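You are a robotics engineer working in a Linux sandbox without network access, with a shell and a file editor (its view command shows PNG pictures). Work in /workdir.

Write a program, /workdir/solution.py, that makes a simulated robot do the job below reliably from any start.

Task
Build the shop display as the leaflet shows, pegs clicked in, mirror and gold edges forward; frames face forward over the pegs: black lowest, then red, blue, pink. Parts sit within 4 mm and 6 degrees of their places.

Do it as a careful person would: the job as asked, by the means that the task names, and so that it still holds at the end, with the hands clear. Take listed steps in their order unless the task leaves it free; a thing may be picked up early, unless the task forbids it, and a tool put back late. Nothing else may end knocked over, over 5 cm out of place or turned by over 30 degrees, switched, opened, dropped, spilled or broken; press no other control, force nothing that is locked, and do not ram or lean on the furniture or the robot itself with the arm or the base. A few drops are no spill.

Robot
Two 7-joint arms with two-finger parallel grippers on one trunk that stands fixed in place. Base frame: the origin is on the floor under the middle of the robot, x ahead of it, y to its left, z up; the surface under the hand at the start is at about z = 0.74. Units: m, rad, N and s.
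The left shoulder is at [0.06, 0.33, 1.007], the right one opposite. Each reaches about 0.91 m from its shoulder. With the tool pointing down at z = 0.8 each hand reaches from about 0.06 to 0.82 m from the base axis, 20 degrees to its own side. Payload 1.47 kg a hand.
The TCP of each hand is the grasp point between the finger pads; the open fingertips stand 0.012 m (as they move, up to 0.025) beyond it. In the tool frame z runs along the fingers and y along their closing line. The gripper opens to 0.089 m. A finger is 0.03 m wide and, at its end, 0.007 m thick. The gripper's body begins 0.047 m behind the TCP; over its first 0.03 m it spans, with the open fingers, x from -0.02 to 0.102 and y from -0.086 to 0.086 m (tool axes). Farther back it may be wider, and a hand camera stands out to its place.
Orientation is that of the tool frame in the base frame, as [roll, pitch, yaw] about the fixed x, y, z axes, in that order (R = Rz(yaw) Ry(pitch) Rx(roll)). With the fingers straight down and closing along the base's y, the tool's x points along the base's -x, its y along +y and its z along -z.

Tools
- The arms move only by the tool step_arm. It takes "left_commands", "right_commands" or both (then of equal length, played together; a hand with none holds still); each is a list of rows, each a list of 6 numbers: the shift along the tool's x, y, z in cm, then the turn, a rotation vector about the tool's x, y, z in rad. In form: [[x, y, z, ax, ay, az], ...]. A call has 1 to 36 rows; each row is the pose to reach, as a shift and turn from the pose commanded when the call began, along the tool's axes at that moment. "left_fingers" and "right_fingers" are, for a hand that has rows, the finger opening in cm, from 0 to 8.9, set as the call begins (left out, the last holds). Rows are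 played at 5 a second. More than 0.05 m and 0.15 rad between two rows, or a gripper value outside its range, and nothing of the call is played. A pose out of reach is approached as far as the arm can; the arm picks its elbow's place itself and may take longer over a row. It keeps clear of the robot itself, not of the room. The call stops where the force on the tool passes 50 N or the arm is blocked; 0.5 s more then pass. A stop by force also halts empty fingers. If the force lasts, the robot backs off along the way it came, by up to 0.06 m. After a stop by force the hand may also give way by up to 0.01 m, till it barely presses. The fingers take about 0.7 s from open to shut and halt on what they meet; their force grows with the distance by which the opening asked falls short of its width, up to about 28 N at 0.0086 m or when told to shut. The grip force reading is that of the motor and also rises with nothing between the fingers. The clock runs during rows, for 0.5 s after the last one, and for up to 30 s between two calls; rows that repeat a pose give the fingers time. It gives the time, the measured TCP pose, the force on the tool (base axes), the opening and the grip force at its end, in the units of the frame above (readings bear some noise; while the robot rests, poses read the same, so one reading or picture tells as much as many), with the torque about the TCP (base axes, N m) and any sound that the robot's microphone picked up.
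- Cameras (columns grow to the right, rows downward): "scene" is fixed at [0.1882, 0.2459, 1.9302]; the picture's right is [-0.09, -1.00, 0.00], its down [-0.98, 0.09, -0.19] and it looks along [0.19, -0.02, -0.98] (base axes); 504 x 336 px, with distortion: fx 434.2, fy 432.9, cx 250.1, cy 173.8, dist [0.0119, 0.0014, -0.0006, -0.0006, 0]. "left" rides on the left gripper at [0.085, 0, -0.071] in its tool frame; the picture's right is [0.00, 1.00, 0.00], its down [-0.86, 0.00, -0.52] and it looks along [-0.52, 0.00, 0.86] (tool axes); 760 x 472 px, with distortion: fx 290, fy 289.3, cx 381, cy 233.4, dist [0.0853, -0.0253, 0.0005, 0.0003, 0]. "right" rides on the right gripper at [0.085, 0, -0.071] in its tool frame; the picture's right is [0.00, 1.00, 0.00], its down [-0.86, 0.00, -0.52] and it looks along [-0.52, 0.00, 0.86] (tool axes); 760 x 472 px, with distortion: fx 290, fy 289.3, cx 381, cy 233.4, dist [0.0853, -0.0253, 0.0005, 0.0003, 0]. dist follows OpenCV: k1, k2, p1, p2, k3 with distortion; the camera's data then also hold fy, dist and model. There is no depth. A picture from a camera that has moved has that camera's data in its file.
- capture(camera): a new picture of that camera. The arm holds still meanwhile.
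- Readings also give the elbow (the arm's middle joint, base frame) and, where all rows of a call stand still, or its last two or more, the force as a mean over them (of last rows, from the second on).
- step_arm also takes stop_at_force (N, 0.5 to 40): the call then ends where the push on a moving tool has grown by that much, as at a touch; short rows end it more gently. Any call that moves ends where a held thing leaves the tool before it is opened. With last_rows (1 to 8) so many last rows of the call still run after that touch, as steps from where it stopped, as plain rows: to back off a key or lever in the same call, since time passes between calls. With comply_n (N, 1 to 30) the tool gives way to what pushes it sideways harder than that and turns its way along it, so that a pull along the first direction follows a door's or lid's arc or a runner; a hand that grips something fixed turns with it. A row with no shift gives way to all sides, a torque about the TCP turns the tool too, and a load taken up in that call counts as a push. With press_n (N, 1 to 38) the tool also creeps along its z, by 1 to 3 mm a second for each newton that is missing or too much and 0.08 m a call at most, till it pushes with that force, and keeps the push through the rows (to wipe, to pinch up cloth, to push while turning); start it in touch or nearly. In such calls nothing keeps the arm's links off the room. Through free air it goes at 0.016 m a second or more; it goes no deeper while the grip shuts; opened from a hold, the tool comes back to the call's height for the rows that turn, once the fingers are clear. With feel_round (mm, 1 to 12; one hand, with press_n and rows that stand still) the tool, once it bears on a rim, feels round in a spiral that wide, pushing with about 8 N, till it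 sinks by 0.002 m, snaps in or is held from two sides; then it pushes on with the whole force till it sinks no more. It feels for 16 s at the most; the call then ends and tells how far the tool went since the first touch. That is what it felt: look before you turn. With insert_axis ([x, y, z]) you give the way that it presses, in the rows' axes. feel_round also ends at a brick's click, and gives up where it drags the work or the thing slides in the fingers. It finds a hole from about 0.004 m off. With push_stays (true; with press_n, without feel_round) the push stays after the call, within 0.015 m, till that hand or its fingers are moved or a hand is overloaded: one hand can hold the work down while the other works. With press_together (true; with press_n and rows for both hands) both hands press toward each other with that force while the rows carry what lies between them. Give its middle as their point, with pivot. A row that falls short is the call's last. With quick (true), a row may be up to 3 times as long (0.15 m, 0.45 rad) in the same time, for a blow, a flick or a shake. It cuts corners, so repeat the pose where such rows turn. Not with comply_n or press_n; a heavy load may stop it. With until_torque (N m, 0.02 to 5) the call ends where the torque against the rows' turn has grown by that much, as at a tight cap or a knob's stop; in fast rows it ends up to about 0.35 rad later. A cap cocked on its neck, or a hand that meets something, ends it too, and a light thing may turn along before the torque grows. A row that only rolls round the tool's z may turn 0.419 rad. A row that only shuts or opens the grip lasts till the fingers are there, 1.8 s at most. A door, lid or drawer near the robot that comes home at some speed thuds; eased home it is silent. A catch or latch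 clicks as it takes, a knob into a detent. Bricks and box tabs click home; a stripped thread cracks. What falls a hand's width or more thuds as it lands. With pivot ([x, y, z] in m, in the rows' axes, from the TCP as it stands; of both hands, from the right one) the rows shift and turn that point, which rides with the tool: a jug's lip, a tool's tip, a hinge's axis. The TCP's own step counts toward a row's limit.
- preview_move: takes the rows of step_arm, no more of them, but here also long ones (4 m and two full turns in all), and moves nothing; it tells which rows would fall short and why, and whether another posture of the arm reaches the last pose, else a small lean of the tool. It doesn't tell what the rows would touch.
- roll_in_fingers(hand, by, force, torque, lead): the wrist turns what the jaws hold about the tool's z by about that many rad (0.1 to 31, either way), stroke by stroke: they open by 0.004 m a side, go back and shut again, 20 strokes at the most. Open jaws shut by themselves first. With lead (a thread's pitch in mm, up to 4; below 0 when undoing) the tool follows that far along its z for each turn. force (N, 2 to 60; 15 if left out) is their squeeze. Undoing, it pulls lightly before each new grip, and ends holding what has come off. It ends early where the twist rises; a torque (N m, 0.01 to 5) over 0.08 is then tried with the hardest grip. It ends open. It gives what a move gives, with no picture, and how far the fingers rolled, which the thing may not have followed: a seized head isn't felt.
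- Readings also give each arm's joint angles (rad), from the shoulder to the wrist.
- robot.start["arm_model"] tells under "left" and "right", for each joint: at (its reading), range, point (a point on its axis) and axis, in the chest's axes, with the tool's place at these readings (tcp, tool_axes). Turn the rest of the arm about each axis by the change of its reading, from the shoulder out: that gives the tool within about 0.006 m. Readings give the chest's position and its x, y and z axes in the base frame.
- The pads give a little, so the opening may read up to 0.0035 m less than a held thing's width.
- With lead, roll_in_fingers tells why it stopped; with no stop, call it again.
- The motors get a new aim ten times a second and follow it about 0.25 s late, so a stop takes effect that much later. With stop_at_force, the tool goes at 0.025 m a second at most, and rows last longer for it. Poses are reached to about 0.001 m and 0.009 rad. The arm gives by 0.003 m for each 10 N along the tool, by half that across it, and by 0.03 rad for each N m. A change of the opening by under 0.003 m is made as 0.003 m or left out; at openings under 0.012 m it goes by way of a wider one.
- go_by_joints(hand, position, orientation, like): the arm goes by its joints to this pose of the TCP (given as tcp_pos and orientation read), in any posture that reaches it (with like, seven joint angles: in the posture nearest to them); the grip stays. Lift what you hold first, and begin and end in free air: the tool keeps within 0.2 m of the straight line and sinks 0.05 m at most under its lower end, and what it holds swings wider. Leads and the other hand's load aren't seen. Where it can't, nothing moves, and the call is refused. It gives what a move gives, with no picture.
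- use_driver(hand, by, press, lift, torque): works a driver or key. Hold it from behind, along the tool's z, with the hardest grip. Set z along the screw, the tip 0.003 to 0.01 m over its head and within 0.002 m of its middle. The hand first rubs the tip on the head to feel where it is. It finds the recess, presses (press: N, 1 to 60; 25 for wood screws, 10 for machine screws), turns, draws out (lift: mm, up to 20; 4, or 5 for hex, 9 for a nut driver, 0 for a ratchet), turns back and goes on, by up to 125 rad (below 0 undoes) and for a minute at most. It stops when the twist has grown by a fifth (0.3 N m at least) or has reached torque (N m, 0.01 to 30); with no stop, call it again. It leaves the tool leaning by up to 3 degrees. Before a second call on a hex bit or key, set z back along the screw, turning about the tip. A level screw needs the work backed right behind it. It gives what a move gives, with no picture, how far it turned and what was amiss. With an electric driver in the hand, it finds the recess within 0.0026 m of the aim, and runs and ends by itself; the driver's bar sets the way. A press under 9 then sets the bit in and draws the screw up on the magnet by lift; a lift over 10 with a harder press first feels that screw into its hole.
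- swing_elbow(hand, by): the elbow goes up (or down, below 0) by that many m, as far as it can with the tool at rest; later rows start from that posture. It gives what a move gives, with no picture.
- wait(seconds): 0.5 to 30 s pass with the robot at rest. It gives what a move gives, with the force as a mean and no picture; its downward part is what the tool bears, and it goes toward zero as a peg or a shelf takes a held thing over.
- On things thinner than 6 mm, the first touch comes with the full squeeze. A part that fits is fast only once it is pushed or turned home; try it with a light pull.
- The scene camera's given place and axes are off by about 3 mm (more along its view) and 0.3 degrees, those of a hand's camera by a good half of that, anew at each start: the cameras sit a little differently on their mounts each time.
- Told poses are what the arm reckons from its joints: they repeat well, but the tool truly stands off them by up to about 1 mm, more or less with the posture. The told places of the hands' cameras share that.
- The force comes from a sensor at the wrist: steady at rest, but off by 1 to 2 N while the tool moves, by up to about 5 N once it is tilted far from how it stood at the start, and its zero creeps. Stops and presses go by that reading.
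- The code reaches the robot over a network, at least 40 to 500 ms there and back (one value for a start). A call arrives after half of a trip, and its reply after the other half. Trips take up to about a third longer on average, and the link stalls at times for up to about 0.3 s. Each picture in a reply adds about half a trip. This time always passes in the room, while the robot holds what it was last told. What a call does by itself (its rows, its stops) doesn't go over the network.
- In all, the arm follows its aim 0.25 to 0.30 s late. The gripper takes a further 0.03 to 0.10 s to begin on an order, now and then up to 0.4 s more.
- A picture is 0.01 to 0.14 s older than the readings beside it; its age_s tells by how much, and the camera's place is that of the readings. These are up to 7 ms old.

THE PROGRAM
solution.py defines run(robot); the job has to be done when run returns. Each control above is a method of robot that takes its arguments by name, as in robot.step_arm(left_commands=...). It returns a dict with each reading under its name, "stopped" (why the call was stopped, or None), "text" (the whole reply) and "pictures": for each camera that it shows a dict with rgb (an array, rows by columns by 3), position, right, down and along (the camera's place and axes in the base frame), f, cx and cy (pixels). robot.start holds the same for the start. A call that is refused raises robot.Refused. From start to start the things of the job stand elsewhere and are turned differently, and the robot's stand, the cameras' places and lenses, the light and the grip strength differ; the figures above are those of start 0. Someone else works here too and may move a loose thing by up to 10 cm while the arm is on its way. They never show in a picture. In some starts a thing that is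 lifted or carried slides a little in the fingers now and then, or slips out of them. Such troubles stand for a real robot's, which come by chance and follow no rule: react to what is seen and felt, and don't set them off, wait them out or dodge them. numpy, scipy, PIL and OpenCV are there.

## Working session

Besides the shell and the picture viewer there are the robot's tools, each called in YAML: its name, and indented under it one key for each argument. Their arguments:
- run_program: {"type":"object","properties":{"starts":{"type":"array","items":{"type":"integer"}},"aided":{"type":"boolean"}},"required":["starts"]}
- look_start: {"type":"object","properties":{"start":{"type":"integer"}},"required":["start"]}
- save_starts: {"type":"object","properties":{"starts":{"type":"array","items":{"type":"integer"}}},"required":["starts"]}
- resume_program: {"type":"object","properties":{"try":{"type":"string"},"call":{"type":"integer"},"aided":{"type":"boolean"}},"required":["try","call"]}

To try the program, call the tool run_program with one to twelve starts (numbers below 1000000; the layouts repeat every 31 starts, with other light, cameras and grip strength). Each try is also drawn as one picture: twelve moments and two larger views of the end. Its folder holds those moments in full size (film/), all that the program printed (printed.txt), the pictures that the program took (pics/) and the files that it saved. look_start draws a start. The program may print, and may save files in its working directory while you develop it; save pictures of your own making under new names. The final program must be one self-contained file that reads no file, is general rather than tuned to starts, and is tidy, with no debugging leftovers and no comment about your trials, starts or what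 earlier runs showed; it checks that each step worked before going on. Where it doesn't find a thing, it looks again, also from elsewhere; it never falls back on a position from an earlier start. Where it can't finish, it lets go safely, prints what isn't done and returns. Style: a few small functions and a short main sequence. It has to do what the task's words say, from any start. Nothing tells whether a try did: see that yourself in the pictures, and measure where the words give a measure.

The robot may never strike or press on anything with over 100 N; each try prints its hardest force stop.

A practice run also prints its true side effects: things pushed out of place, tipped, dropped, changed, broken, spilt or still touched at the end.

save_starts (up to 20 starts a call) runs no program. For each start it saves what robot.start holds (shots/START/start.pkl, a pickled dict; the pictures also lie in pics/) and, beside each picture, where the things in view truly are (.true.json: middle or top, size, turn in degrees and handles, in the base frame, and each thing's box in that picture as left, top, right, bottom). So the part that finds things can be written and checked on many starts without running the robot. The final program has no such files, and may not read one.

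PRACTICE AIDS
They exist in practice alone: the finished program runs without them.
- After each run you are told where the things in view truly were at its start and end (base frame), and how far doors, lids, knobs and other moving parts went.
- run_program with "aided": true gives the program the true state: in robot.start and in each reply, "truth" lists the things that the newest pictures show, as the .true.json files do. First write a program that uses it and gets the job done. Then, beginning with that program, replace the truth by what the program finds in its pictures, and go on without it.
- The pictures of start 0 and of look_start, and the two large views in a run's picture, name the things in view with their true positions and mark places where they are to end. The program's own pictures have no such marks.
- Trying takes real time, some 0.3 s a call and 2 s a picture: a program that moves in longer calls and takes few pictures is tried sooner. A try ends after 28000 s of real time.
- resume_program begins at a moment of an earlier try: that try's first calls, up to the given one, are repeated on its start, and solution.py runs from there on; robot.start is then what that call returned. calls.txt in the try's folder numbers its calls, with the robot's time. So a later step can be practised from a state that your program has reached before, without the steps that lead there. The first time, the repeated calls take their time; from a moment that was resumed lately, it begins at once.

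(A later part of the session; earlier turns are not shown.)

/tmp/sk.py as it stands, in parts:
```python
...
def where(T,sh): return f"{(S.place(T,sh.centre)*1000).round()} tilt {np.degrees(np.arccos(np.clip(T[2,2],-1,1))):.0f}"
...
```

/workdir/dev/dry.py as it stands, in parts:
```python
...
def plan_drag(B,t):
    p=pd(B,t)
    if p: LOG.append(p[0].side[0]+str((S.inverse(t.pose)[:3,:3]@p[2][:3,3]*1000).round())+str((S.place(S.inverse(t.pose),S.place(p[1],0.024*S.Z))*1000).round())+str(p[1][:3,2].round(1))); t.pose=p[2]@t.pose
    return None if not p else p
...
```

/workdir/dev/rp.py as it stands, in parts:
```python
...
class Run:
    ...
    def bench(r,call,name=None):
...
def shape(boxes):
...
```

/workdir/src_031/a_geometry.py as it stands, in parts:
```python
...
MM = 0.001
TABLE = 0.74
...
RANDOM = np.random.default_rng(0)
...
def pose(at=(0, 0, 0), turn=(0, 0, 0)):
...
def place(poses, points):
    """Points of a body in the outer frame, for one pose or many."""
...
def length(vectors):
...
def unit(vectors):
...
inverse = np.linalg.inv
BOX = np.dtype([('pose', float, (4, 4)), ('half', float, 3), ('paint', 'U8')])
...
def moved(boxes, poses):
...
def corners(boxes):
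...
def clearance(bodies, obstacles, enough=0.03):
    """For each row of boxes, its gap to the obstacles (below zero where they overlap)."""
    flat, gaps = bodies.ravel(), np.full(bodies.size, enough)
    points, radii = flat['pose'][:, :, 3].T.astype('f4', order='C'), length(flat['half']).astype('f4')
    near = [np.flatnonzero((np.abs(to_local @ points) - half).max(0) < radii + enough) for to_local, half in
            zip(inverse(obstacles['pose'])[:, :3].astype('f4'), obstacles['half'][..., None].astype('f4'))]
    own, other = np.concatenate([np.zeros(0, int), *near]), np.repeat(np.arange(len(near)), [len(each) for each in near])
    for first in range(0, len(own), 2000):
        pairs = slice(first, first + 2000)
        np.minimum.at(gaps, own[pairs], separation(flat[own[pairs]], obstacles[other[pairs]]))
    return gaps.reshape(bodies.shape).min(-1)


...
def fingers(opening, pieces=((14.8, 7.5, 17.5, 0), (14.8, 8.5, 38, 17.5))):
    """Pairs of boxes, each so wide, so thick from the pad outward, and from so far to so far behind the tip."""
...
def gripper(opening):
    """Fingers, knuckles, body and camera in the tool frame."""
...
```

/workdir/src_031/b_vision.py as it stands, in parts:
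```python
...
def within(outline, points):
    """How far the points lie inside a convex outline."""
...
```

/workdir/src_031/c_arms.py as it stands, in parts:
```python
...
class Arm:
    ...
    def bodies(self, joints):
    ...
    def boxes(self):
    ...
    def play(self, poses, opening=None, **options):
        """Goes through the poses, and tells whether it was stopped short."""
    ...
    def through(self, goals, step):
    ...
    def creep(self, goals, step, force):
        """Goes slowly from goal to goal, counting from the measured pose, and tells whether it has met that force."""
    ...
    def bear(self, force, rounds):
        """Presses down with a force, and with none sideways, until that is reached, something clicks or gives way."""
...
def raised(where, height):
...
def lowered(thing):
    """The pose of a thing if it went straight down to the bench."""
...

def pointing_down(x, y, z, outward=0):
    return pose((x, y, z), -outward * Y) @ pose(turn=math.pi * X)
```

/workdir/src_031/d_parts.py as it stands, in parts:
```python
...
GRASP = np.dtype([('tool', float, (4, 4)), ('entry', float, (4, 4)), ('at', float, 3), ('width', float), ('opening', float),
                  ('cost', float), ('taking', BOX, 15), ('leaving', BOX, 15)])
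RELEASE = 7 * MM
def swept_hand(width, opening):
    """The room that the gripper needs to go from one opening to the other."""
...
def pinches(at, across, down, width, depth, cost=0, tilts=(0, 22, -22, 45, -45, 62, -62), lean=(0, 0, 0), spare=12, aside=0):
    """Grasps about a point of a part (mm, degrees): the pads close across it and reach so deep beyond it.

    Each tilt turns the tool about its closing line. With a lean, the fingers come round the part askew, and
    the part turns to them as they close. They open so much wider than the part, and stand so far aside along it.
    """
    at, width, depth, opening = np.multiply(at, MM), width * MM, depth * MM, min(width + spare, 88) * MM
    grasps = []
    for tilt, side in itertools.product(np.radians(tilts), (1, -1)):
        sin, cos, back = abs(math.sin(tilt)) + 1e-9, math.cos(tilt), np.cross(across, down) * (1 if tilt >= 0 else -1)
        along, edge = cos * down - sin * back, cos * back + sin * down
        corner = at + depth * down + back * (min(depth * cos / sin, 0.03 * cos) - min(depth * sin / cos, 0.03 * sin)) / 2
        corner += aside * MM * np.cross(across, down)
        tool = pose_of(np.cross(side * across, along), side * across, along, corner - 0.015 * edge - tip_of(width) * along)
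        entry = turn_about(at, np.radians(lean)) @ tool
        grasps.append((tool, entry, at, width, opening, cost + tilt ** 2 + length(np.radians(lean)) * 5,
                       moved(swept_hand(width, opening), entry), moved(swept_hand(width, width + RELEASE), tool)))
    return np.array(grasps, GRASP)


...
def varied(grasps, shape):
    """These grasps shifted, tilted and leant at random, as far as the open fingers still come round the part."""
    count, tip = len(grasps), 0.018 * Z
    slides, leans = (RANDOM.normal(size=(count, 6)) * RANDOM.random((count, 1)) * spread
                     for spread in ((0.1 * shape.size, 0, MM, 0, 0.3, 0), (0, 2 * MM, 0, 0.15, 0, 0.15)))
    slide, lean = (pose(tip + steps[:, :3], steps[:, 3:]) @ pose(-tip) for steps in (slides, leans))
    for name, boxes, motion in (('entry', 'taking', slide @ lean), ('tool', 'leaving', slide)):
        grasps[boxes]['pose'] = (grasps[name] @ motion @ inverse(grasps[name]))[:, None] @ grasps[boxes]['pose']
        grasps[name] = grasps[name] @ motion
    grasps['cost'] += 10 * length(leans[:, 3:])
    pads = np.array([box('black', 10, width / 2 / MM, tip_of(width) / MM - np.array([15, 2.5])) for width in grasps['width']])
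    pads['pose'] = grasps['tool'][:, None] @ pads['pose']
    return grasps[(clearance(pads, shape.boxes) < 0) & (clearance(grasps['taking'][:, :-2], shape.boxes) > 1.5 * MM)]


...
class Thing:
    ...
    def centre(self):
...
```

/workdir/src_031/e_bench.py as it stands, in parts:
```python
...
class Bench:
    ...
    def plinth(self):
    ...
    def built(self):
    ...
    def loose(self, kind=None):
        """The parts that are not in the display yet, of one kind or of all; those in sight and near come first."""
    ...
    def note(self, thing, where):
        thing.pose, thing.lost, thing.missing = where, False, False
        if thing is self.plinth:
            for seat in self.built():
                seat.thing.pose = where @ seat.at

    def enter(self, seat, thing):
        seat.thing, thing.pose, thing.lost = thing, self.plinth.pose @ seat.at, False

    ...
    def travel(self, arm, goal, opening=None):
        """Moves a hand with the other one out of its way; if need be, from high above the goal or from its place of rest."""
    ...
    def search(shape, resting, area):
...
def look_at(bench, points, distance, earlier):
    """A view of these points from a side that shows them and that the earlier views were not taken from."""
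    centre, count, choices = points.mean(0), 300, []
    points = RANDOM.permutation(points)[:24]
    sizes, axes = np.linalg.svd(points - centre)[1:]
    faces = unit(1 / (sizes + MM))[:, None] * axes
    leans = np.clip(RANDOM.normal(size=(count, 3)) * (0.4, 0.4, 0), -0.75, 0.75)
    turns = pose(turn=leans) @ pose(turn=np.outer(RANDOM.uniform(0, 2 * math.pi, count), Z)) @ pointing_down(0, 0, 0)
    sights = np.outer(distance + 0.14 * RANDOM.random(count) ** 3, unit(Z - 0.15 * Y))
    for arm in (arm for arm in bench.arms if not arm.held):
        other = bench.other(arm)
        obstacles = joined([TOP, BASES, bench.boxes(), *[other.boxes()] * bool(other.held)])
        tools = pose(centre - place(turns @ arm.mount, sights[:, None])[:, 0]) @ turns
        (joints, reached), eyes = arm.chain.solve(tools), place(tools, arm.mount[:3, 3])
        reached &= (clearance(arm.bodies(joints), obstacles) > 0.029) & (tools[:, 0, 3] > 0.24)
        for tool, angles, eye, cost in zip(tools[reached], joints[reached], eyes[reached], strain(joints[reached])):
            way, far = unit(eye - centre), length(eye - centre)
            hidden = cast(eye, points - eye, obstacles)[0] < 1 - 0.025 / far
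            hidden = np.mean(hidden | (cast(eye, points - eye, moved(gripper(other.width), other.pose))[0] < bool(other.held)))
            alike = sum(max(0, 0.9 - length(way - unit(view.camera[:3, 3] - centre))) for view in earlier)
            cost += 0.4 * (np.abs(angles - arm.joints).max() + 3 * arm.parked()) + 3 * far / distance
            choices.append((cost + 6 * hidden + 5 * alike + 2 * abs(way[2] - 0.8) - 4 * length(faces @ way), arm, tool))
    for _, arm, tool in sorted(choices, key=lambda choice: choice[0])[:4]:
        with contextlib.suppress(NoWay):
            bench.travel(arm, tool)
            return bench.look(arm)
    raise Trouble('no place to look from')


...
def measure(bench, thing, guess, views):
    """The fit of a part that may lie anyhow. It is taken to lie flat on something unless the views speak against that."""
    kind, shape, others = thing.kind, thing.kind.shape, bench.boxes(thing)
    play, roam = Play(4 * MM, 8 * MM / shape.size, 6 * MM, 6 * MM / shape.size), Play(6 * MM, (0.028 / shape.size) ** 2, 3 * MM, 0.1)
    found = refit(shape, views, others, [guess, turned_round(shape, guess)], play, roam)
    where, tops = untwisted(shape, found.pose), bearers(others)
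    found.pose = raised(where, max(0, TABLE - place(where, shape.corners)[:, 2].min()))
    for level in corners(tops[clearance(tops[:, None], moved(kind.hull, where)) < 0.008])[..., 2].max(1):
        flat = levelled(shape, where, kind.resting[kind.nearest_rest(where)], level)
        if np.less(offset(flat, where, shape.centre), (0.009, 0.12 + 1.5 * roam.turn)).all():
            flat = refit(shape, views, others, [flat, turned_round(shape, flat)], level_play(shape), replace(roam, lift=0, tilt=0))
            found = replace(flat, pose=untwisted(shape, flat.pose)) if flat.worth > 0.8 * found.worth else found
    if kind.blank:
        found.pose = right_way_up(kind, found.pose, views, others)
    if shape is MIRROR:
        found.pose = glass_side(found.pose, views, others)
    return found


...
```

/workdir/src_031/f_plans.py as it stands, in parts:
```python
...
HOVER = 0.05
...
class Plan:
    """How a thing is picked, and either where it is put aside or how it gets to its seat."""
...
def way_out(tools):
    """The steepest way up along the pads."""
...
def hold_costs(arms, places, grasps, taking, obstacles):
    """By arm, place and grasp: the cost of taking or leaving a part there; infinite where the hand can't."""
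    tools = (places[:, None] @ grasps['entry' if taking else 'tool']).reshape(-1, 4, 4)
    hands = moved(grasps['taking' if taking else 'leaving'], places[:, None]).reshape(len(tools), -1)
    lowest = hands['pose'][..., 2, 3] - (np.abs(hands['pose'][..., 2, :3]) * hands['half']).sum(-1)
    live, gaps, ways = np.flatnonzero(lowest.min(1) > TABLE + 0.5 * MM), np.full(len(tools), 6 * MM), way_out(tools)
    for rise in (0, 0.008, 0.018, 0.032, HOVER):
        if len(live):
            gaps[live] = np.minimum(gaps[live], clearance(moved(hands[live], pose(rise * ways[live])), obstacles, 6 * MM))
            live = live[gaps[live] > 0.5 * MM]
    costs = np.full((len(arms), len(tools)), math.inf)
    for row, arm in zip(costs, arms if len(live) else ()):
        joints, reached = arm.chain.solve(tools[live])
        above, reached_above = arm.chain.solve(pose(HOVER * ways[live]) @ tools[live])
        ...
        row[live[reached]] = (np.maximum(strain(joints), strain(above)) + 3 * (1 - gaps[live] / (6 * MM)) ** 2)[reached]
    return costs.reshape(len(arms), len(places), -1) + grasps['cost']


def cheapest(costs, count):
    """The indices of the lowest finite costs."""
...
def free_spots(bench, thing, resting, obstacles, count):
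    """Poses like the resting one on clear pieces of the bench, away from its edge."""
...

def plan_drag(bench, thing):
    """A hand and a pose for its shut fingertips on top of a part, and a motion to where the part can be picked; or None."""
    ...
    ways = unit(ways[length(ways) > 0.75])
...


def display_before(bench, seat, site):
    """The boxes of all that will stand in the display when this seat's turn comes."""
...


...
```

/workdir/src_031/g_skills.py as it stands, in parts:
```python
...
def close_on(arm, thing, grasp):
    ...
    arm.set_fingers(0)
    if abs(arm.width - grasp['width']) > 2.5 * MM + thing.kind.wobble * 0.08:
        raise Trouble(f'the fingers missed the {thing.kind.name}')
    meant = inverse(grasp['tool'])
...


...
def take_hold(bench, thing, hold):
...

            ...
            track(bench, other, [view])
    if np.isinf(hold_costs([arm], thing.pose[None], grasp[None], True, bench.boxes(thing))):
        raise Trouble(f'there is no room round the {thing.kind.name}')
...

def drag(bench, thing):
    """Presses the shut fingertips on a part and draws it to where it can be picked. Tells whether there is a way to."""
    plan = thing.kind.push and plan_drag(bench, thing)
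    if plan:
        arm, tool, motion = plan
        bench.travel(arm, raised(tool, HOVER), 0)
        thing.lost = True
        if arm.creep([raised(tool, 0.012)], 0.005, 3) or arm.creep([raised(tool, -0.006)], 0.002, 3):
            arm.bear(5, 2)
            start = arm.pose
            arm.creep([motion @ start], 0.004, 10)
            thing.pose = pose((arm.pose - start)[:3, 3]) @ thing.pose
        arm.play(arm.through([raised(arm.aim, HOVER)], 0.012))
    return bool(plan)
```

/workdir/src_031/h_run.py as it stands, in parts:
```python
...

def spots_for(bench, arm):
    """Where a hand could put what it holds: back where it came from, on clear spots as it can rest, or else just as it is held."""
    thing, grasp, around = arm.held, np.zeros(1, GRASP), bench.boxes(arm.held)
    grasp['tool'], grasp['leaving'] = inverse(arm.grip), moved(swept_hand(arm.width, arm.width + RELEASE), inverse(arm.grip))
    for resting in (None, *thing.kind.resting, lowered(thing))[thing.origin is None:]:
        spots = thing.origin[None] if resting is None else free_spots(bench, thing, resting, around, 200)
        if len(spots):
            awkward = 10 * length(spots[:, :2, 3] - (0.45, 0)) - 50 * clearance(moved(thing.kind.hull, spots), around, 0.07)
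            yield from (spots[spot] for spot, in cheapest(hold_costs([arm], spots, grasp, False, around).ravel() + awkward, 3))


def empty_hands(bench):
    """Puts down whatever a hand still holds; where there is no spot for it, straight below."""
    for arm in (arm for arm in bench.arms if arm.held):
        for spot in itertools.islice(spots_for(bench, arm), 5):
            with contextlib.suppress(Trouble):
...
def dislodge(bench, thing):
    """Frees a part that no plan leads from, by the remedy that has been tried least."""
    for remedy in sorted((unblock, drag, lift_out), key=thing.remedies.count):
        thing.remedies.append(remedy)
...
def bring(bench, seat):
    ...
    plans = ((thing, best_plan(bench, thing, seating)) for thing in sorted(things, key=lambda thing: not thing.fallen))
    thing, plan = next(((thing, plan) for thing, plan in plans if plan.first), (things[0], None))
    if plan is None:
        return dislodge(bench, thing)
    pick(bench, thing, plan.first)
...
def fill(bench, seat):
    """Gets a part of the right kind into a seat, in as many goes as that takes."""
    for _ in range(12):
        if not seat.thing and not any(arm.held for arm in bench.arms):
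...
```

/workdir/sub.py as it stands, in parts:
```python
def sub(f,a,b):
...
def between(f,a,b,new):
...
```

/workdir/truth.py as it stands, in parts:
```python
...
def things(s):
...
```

```bash
cd /workdir && cat > /tmp/e.py <<'E'
from sub import *
# nothing sinks into the bench
sub('e_bench.py','''        thing.pose, thing.lost, thing.missing = where, False, False
        if thing is self.plinth:
            for seat in self.built():
                seat.thing.pose = where @ seat.at
''','''        thing.pose, thing.lost, thing.missing = where, False, False
        if thing is self.plinth:
            for seat in self.built():
                seat.thing.pose = where @ seat.at
        else:
            thing.pose = max(where, lowered(thing), key=lambda each: each[2, 3])
''')
sub('e_bench.py','''    found.pose = raised(where, max(0, TABLE - place(where, shape.corners)[:, 2].min()))
''','''    found.pose = where
''')
sub('g_skills.py','hold_costs([arm], thing.pose[None], grasp[None], True','hold_costs([arm], raised(thing.pose, 0.7 * MM)[None], grasp[None], True')
# made-up grasps take whatever width they find
sub('d_parts.py',"""                  ('cost', float), ('taking', BOX, 15), ('leaving', BOX, 15)])""","""                  ('cost', float), ('taking', BOX, 15), ('leaving', BOX, 15), ('made_up', bool)])""")
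sub('d_parts.py',"moved(swept_hand(width, width + RELEASE), tool)))","moved(swept_hand(width, width + RELEASE), tool), False))")
sub('d_parts.py',"    grasps['cost'] += 10 * length(leans[:, 3:])\n","    grasps['cost'], grasps['made_up'] = grasps['cost'] + 10 * length(leans[:, 3:]), True\n")
sub('g_skills.py',"    if abs(arm.width - grasp['width']) > 2.5 * MM + thing.kind.wobble * 0.08:\n",
"    if arm.width < 2 * MM if grasp['made_up'] else abs(arm.width - grasp['width']) > 2.5 * MM + thing.kind.wobble * 0.08:\n")
# spots leave room for fingertips that stick out below
between('h_run.py','def spots_for(','def empty_hands(','''def spots_for(bench, arm):
    """Where a hand could put what it holds: back where it came from, on clear spots as it can rest, or else just as it is held."""
    thing, grasp, around = arm.held, np.zeros(1, GRASP), bench.boxes(arm.held)
    grasp['tool'], grasp['leaving'] = inverse(arm.grip), moved(swept_hand(arm.width, arm.width + RELEASE), inverse(arm.grip))
    if thing.origin is not None and np.isfinite(hold_costs([arm], thing.origin[None], grasp, False, around)):
        yield thing.origin
    for resting in (*thing.kind.resting, lowered(thing)):
        fall = np.clip(TABLE + MM - corners(moved(grasp['leaving'][0], resting))[..., 2].min(), 0, 0.012)
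        spots = free_spots(bench, thing, raised(resting, fall), around, 200)
        if len(spots):
            awkward = 10 * length(spots[:, :2, 3] - (0.45, 0)) - 50 * clearance(moved(thing.kind.hull, spots), around, 0.07)
            yield from (spots[spot] for spot, in cheapest(hold_costs([arm], spots, grasp, False, around).ravel() + awkward, 3))


''')
between('f_plans.py','def plan_drag(','def display_before(','''def fingertips_at(points):
    """Poses of the shut hand, turned at random, with the lowest corner of its fingertips at each of these points."""
    tools = random_turns(len(points), 0.9)
    tips = corners(moved(fingers(0), tools)).reshape(len(points), -1, 3)
    return pose(points - tips[np.arange(len(points)), tips[..., 2].argmin(1)]) @ tools


def clear_shifts(bench, thing):
    """Shifts of a part along its own or the plinth's axes that take it to where it can be picked, best first."""
    around, ways = bench.boxes(thing), np.r_[thing.pose[:3, :3].T, bench.plinth.pose[:3, :2].T] * (1, 1, 0)
    shifts = (np.linspace(-0.19, 0.19, 20)[:, None, None] * unit(ways[length(ways) > 0.75])).reshape(-1, 3)
    sweeps = moved(thing.kind.shape.boxes, pose(np.linspace(0, shifts, 10).swapaxes(0, 1)) @ raised(thing.pose, 2 * MM))
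    overlaps = -clearance(sweeps.reshape(len(shifts), -1), around, 0) / MM
    free = (overlaps < 5) & (within(bench.outline, thing.centre() + shifts) > 0.07)
    costs = overlaps + 10 * length(shifts) + (-15 if thing.fallen else 15) * np.abs(shifts @ thing.pose[:3, 0]) + RANDOM.random(len(shifts))
    if free.any():
        costs[free] += hold_costs(bench.arms, pose(shifts[free]) @ thing.pose, thing.kind.grasps, True, around).min((0, 2))
    return [shifts[end] for end, in cheapest(np.where(free, costs, math.inf), 10)]


def plan_drag(bench, thing):
    """A hand, a pose of its shut fingertips and a shift, to push a fallen part from behind or to draw another by its top; or None."""
    points, count = place(thing.pose, thing.kind.shape.corners), 3000
    for shift in clear_shifts(bench, thing):
        if thing.fallen:
            rear = points[points @ unit(shift) < (points @ unit(shift)).min() + 0.012]
            tools = fingertips_at(RANDOM.dirichlet(np.ones(len(rear)), count) @ rear + RANDOM.normal(size=(count, 3)) * 0.007 - 0.012 * unit(shift))
            tools = tools[clearance(moved(gripper(0), tools), thing.boxes()) > 2 * MM]
            tools = tools[clearance(moved(fingers(0), pose(0.02 * unit(shift)) @ tools), thing.boxes()) < -2 * MM]
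        else:
            tools = fingertips_at(np.tile(np.r_[thing.centre()[:2], points[:, 2].max()], (count // 4, 1)))
        touches = np.zeros(len(tools), GRASP)
        touches['entry'], touches['taking'] = tools, moved(swept_hand(0, 0), tools)
        for hand, touch in cheapest(hold_costs(bench.arms, pose(np.linspace(0, shift, 6)), touches, True, bench.boxes(thing)).max(1), 1):
            return bench.arms[hand], tools[touch], shift
    return None


''')
sub('f_plans.py',"""    hands = moved(grasps['taking' if taking else 'leaving'], places[:, None]).reshape(len(tools), -1)
    lowest""","""    hands = moved(grasps['taking' if taking else 'leaving'], places[:, None]).reshape(-1, *GRASP['taking'].shape)
    lowest""")
sub('f_plans.py',"costs.reshape(len(arms), len(places), -1) + grasps['cost']","costs.reshape(len(arms), len(places), len(grasps)) + grasps['cost']")
sub('a_geometry.py',"""    flat, gaps = bodies.ravel(), np.full(bodies.size, enough)""","""    flat, gaps = bodies.ravel(), np.full(bodies.size, float(enough))""")
sub('c_arms.py','''def pointing_down(x, y, z, outward=0):
    return pose((x, y, z), -outward * Y) @ pose(turn=math.pi * X)
''','''def pointing_down(x, y, z, outward=0):
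    return pose((x, y, z), -outward * Y) @ pose(turn=math.pi * X)


def random_turns(count, lean):
    """Turns of a tool that points down, rolled anyhow and leaning by up to about so much."""
    leans = np.clip(RANDOM.normal(size=(count, 3)) * (0.53, 0.53, 0), -1, 1) * lean
    return pose(turn=leans) @ pose(turn=np.outer(RANDOM.uniform(0, 2 * math.pi, count), Z)) @ pointing_down(0, 0, 0)
''')
sub('e_bench.py','''    leans = np.clip(RANDOM.normal(size=(count, 3)) * (0.4, 0.4, 0), -0.75, 0.75)
    turns = pose(turn=leans) @ pose(turn=np.outer(RANDOM.uniform(0, 2 * math.pi, count), Z)) @ pointing_down(0, 0, 0)
''','''    turns = random_turns(count, 0.75)
''')
between('g_skills.py','def drag(',None,'''def drag(bench, thing):
    """Slides a part with the shut fingertips to where it can be picked. Tells whether there is a way to."""
    plan = plan_drag(bench, thing)
    if plan:
        arm, tool, shift = plan
        bench.travel(arm, pose(HOVER * way_out(tool)) @ tool, 0)
        thing.lost = True
        if not arm.creep([pose(0.008 * way_out(tool)) @ tool], 0.005, 3):
            if arm.creep([tool if thing.fallen else raised(tool, -0.005)], 0.002, 3):
                arm.bear(5, 2)
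            start = arm.pose
            arm.creep([pose(shift) @ start], 0.004, 10)
            thing.pose = pose((arm.pose - start)[:3, 3]) @ thing.pose
        arm.play(arm.through([pose(HOVER * way_out(tool)) @ arm.aim], 0.012))
    return bool(plan)
''')
sub('h_run.py',"sorted((unblock, drag, lift_out), key=thing.remedies.count)","sorted((unblock, lift_out, drag) if thing.fallen else (unblock, drag, lift_out), key=thing.remedies.count)")
sub('h_run.py','''    thing, plan = next(((thing, plan) for thing, plan in plans if plan.first), (things[0], None))
    if plan is None:
''','''    thing, plan = next(((thing, plan) for thing, plan in plans if plan.first or thing.fallen and len(thing.remedies) < 5), (things[0], Plan()))
    if not plan.first:
''')
sub('h_run.py',"for _ in range(12):","for _ in range(16):")
sub('/workdir/dev/dry.py',"@p[2][:3,3]*1000","@p[2]*1000")
sub('/workdir/dev/dry.py',"t.pose=p[2]@t.pose","t.pose=S.pose(p[2])@t.pose")
E
python /tmp/e.py; cat > dev/cs2.py <<'E'
from fb import *
for run in ('030_64','031_64','031_69','031_76','031_88'):
    seen=set(); r=Run(run)
    for l in open(r.dir+'/log.txt'):
        m=re.search(r'#(\d+) +(?:dislodge|unblock) (.*?)@\((.*?)\)',l)
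        if m and (m[2],int(m[3].split()[0])//15) not in seen and int(m[1])>100:
            seen.add((m[2],int(m[3].split()[0])//15)); B=r.bench(int(m[1]),'bring'); c=np.array(m[3].split(),float)/1000
            t=min(B.things,key=lambda t:S.length(t.centre()-c))
            for o in B.loose():
                if o is not t and o.fallen: o.missing=True
            t0=time.time(); gs=S.varied(S.RANDOM.choice(t.kind.grasps[(t.pose@t.kind.grasps['entry'])[:,2,2]<0.1],12000),t.kind.shape)
            g=S.hold_costs(B.arms,t.pose[None],gs,True,B.boxes(t)); p=S.plan_drag(B,t)
            print(run,m[1],m[2],t.fallen,'varied',np.isfinite(g).sum(),round(g.min(),1),'drag',p and (p[0].side,(p[2]*1000).round(),((S.place(p[1],0.024*S.Z)-c)*1000).round(),p[1][:3,2].round(1)),f'{time.time()-t0:.1f}s',flush=True)
E
OMP_NUM_THREADS=1 timeout 500 python dev/cs2.py
```

```text
030_64 426 name plate True varied 50 3.5 drag ('left', array([-150.,   -0.,   -0.]), array([67., 22.,  3.]), array([ 0.2,  0.6, -0.8])) 1.0s
030_64 482 red frame True varied 166 2.4 drag ('left', array([-21., -87.,   0.]), array([29., 81., -1.]), array([ 0.2,  0.4, -0.9])) 2.9s
031_64 157 shelf True varied 0 inf drag ('left', array([187.,  33.,  -0.]), array([-113.,   -9.,    8.]), array([-0.4, -0.3, -0.9])) 2.0s
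031_64 215 shelf False varied 1 2.3 drag None 0.6s
031_64 245 shelf False varied 7 0.2 drag None 0.6s
031_64 401 name plate True varied 0 inf drag None 0.5s
031_64 445 black frame True varied 23 5.9 drag ('right', array([190.,   1.,  -0.]), array([-85.,   8.,  13.]), array([-0.3,  0.8, -0.6])) 2.3s
031_69 249 shelf True varied 0 inf drag ('left', array([-130.,    8.,    0.]), array([111.,  -8.,   6.]), array([ 0.1, -0.8, -0.6])) 1.1s
031_69 432 name plate True varied 0 inf drag None 0.5s
031_69 478 black frame True varied 179 2.5 drag ('left', array([170., -10.,  -0.]), array([-68.,   3.,  23.]), array([ 0.7,  0.4, -0.5])) 2.5s
031_69 520 black frame True varied 79 3.8 drag None 1.5s
031_69 536 black frame True varied 25 4.3 drag None 1.4s
031_76 141 shelf True varied 3 2.6 drag ('left', array([-70.,   1.,  -0.]), array([121.,   7.,   5.]), array([ 0.3, -0.5, -0.8])) 1.7s
031_76 485 name plate True varied 173 3.2 drag ('right', array([-70.,  -0.,  -0.]), array([72., -2., 13.]), array([ 0.1,  0.3, -1. ])) 1.1s
031_76 542 name plate True varied 0 inf drag ('right', array([-110.,   -1.,   -0.]), array([77.,  7.,  8.]), array([ 0.3,  0.7, -0.6])) 1.0s
031_88 128 shelf True varied 0 inf drag ('left', array([-130.,    1.,    0.]), array([112.,  -6.,  10.]), array([-0. , -0.8, -0.6])) 1.8s
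031_88 447 name plate True varied 0 inf drag None 0.5s
031_88 524 black frame True varied 7 5.9 drag ('right', array([-90.,  -0.,  -0.]), array([81.,  5.,  8.]), array([ 0.4,  0.8, -0.5])) 2.1s
```

```bash
cd /workdir; ls; wc -l src/*; cat dev/build.sh
```

```text
__pycache__
data.py
dev
dv.py
geo.py
mont.py
ortho.py
pics
runs
shots
solution.py
src
src_020
src_021
src_024
src_025
src_027
src_029
src_030
src_031
src_031a
start0
sub.py
truth.py
view
   224 src/a_geometry.py
   340 src/b_vision.py
   294 src/c_arms.py
   207 src/d_parts.py
   378 src/e_bench.py
   247 src/f_plans.py
   308 src/g_skills.py
   189 src/h_run.py
  2187 total
#!/bin/bash
# build.sh [limit]  -> dev build ; build.sh final -> final build
cd /workdir
if [ "$1" = final ]; then cat src/*.py > solution.py; else
{ cat src/*.py; echo; echo "_LIMIT, _ONLY, _DROPS = ${1:-2500}, [$2], [$3]"; echo "_WRAP = '$(cat dev/wrap.txt)'"; cat dev/trace.py; } > solution.py; fi
python -m py_compile solution.py && wc -l solution.py
```

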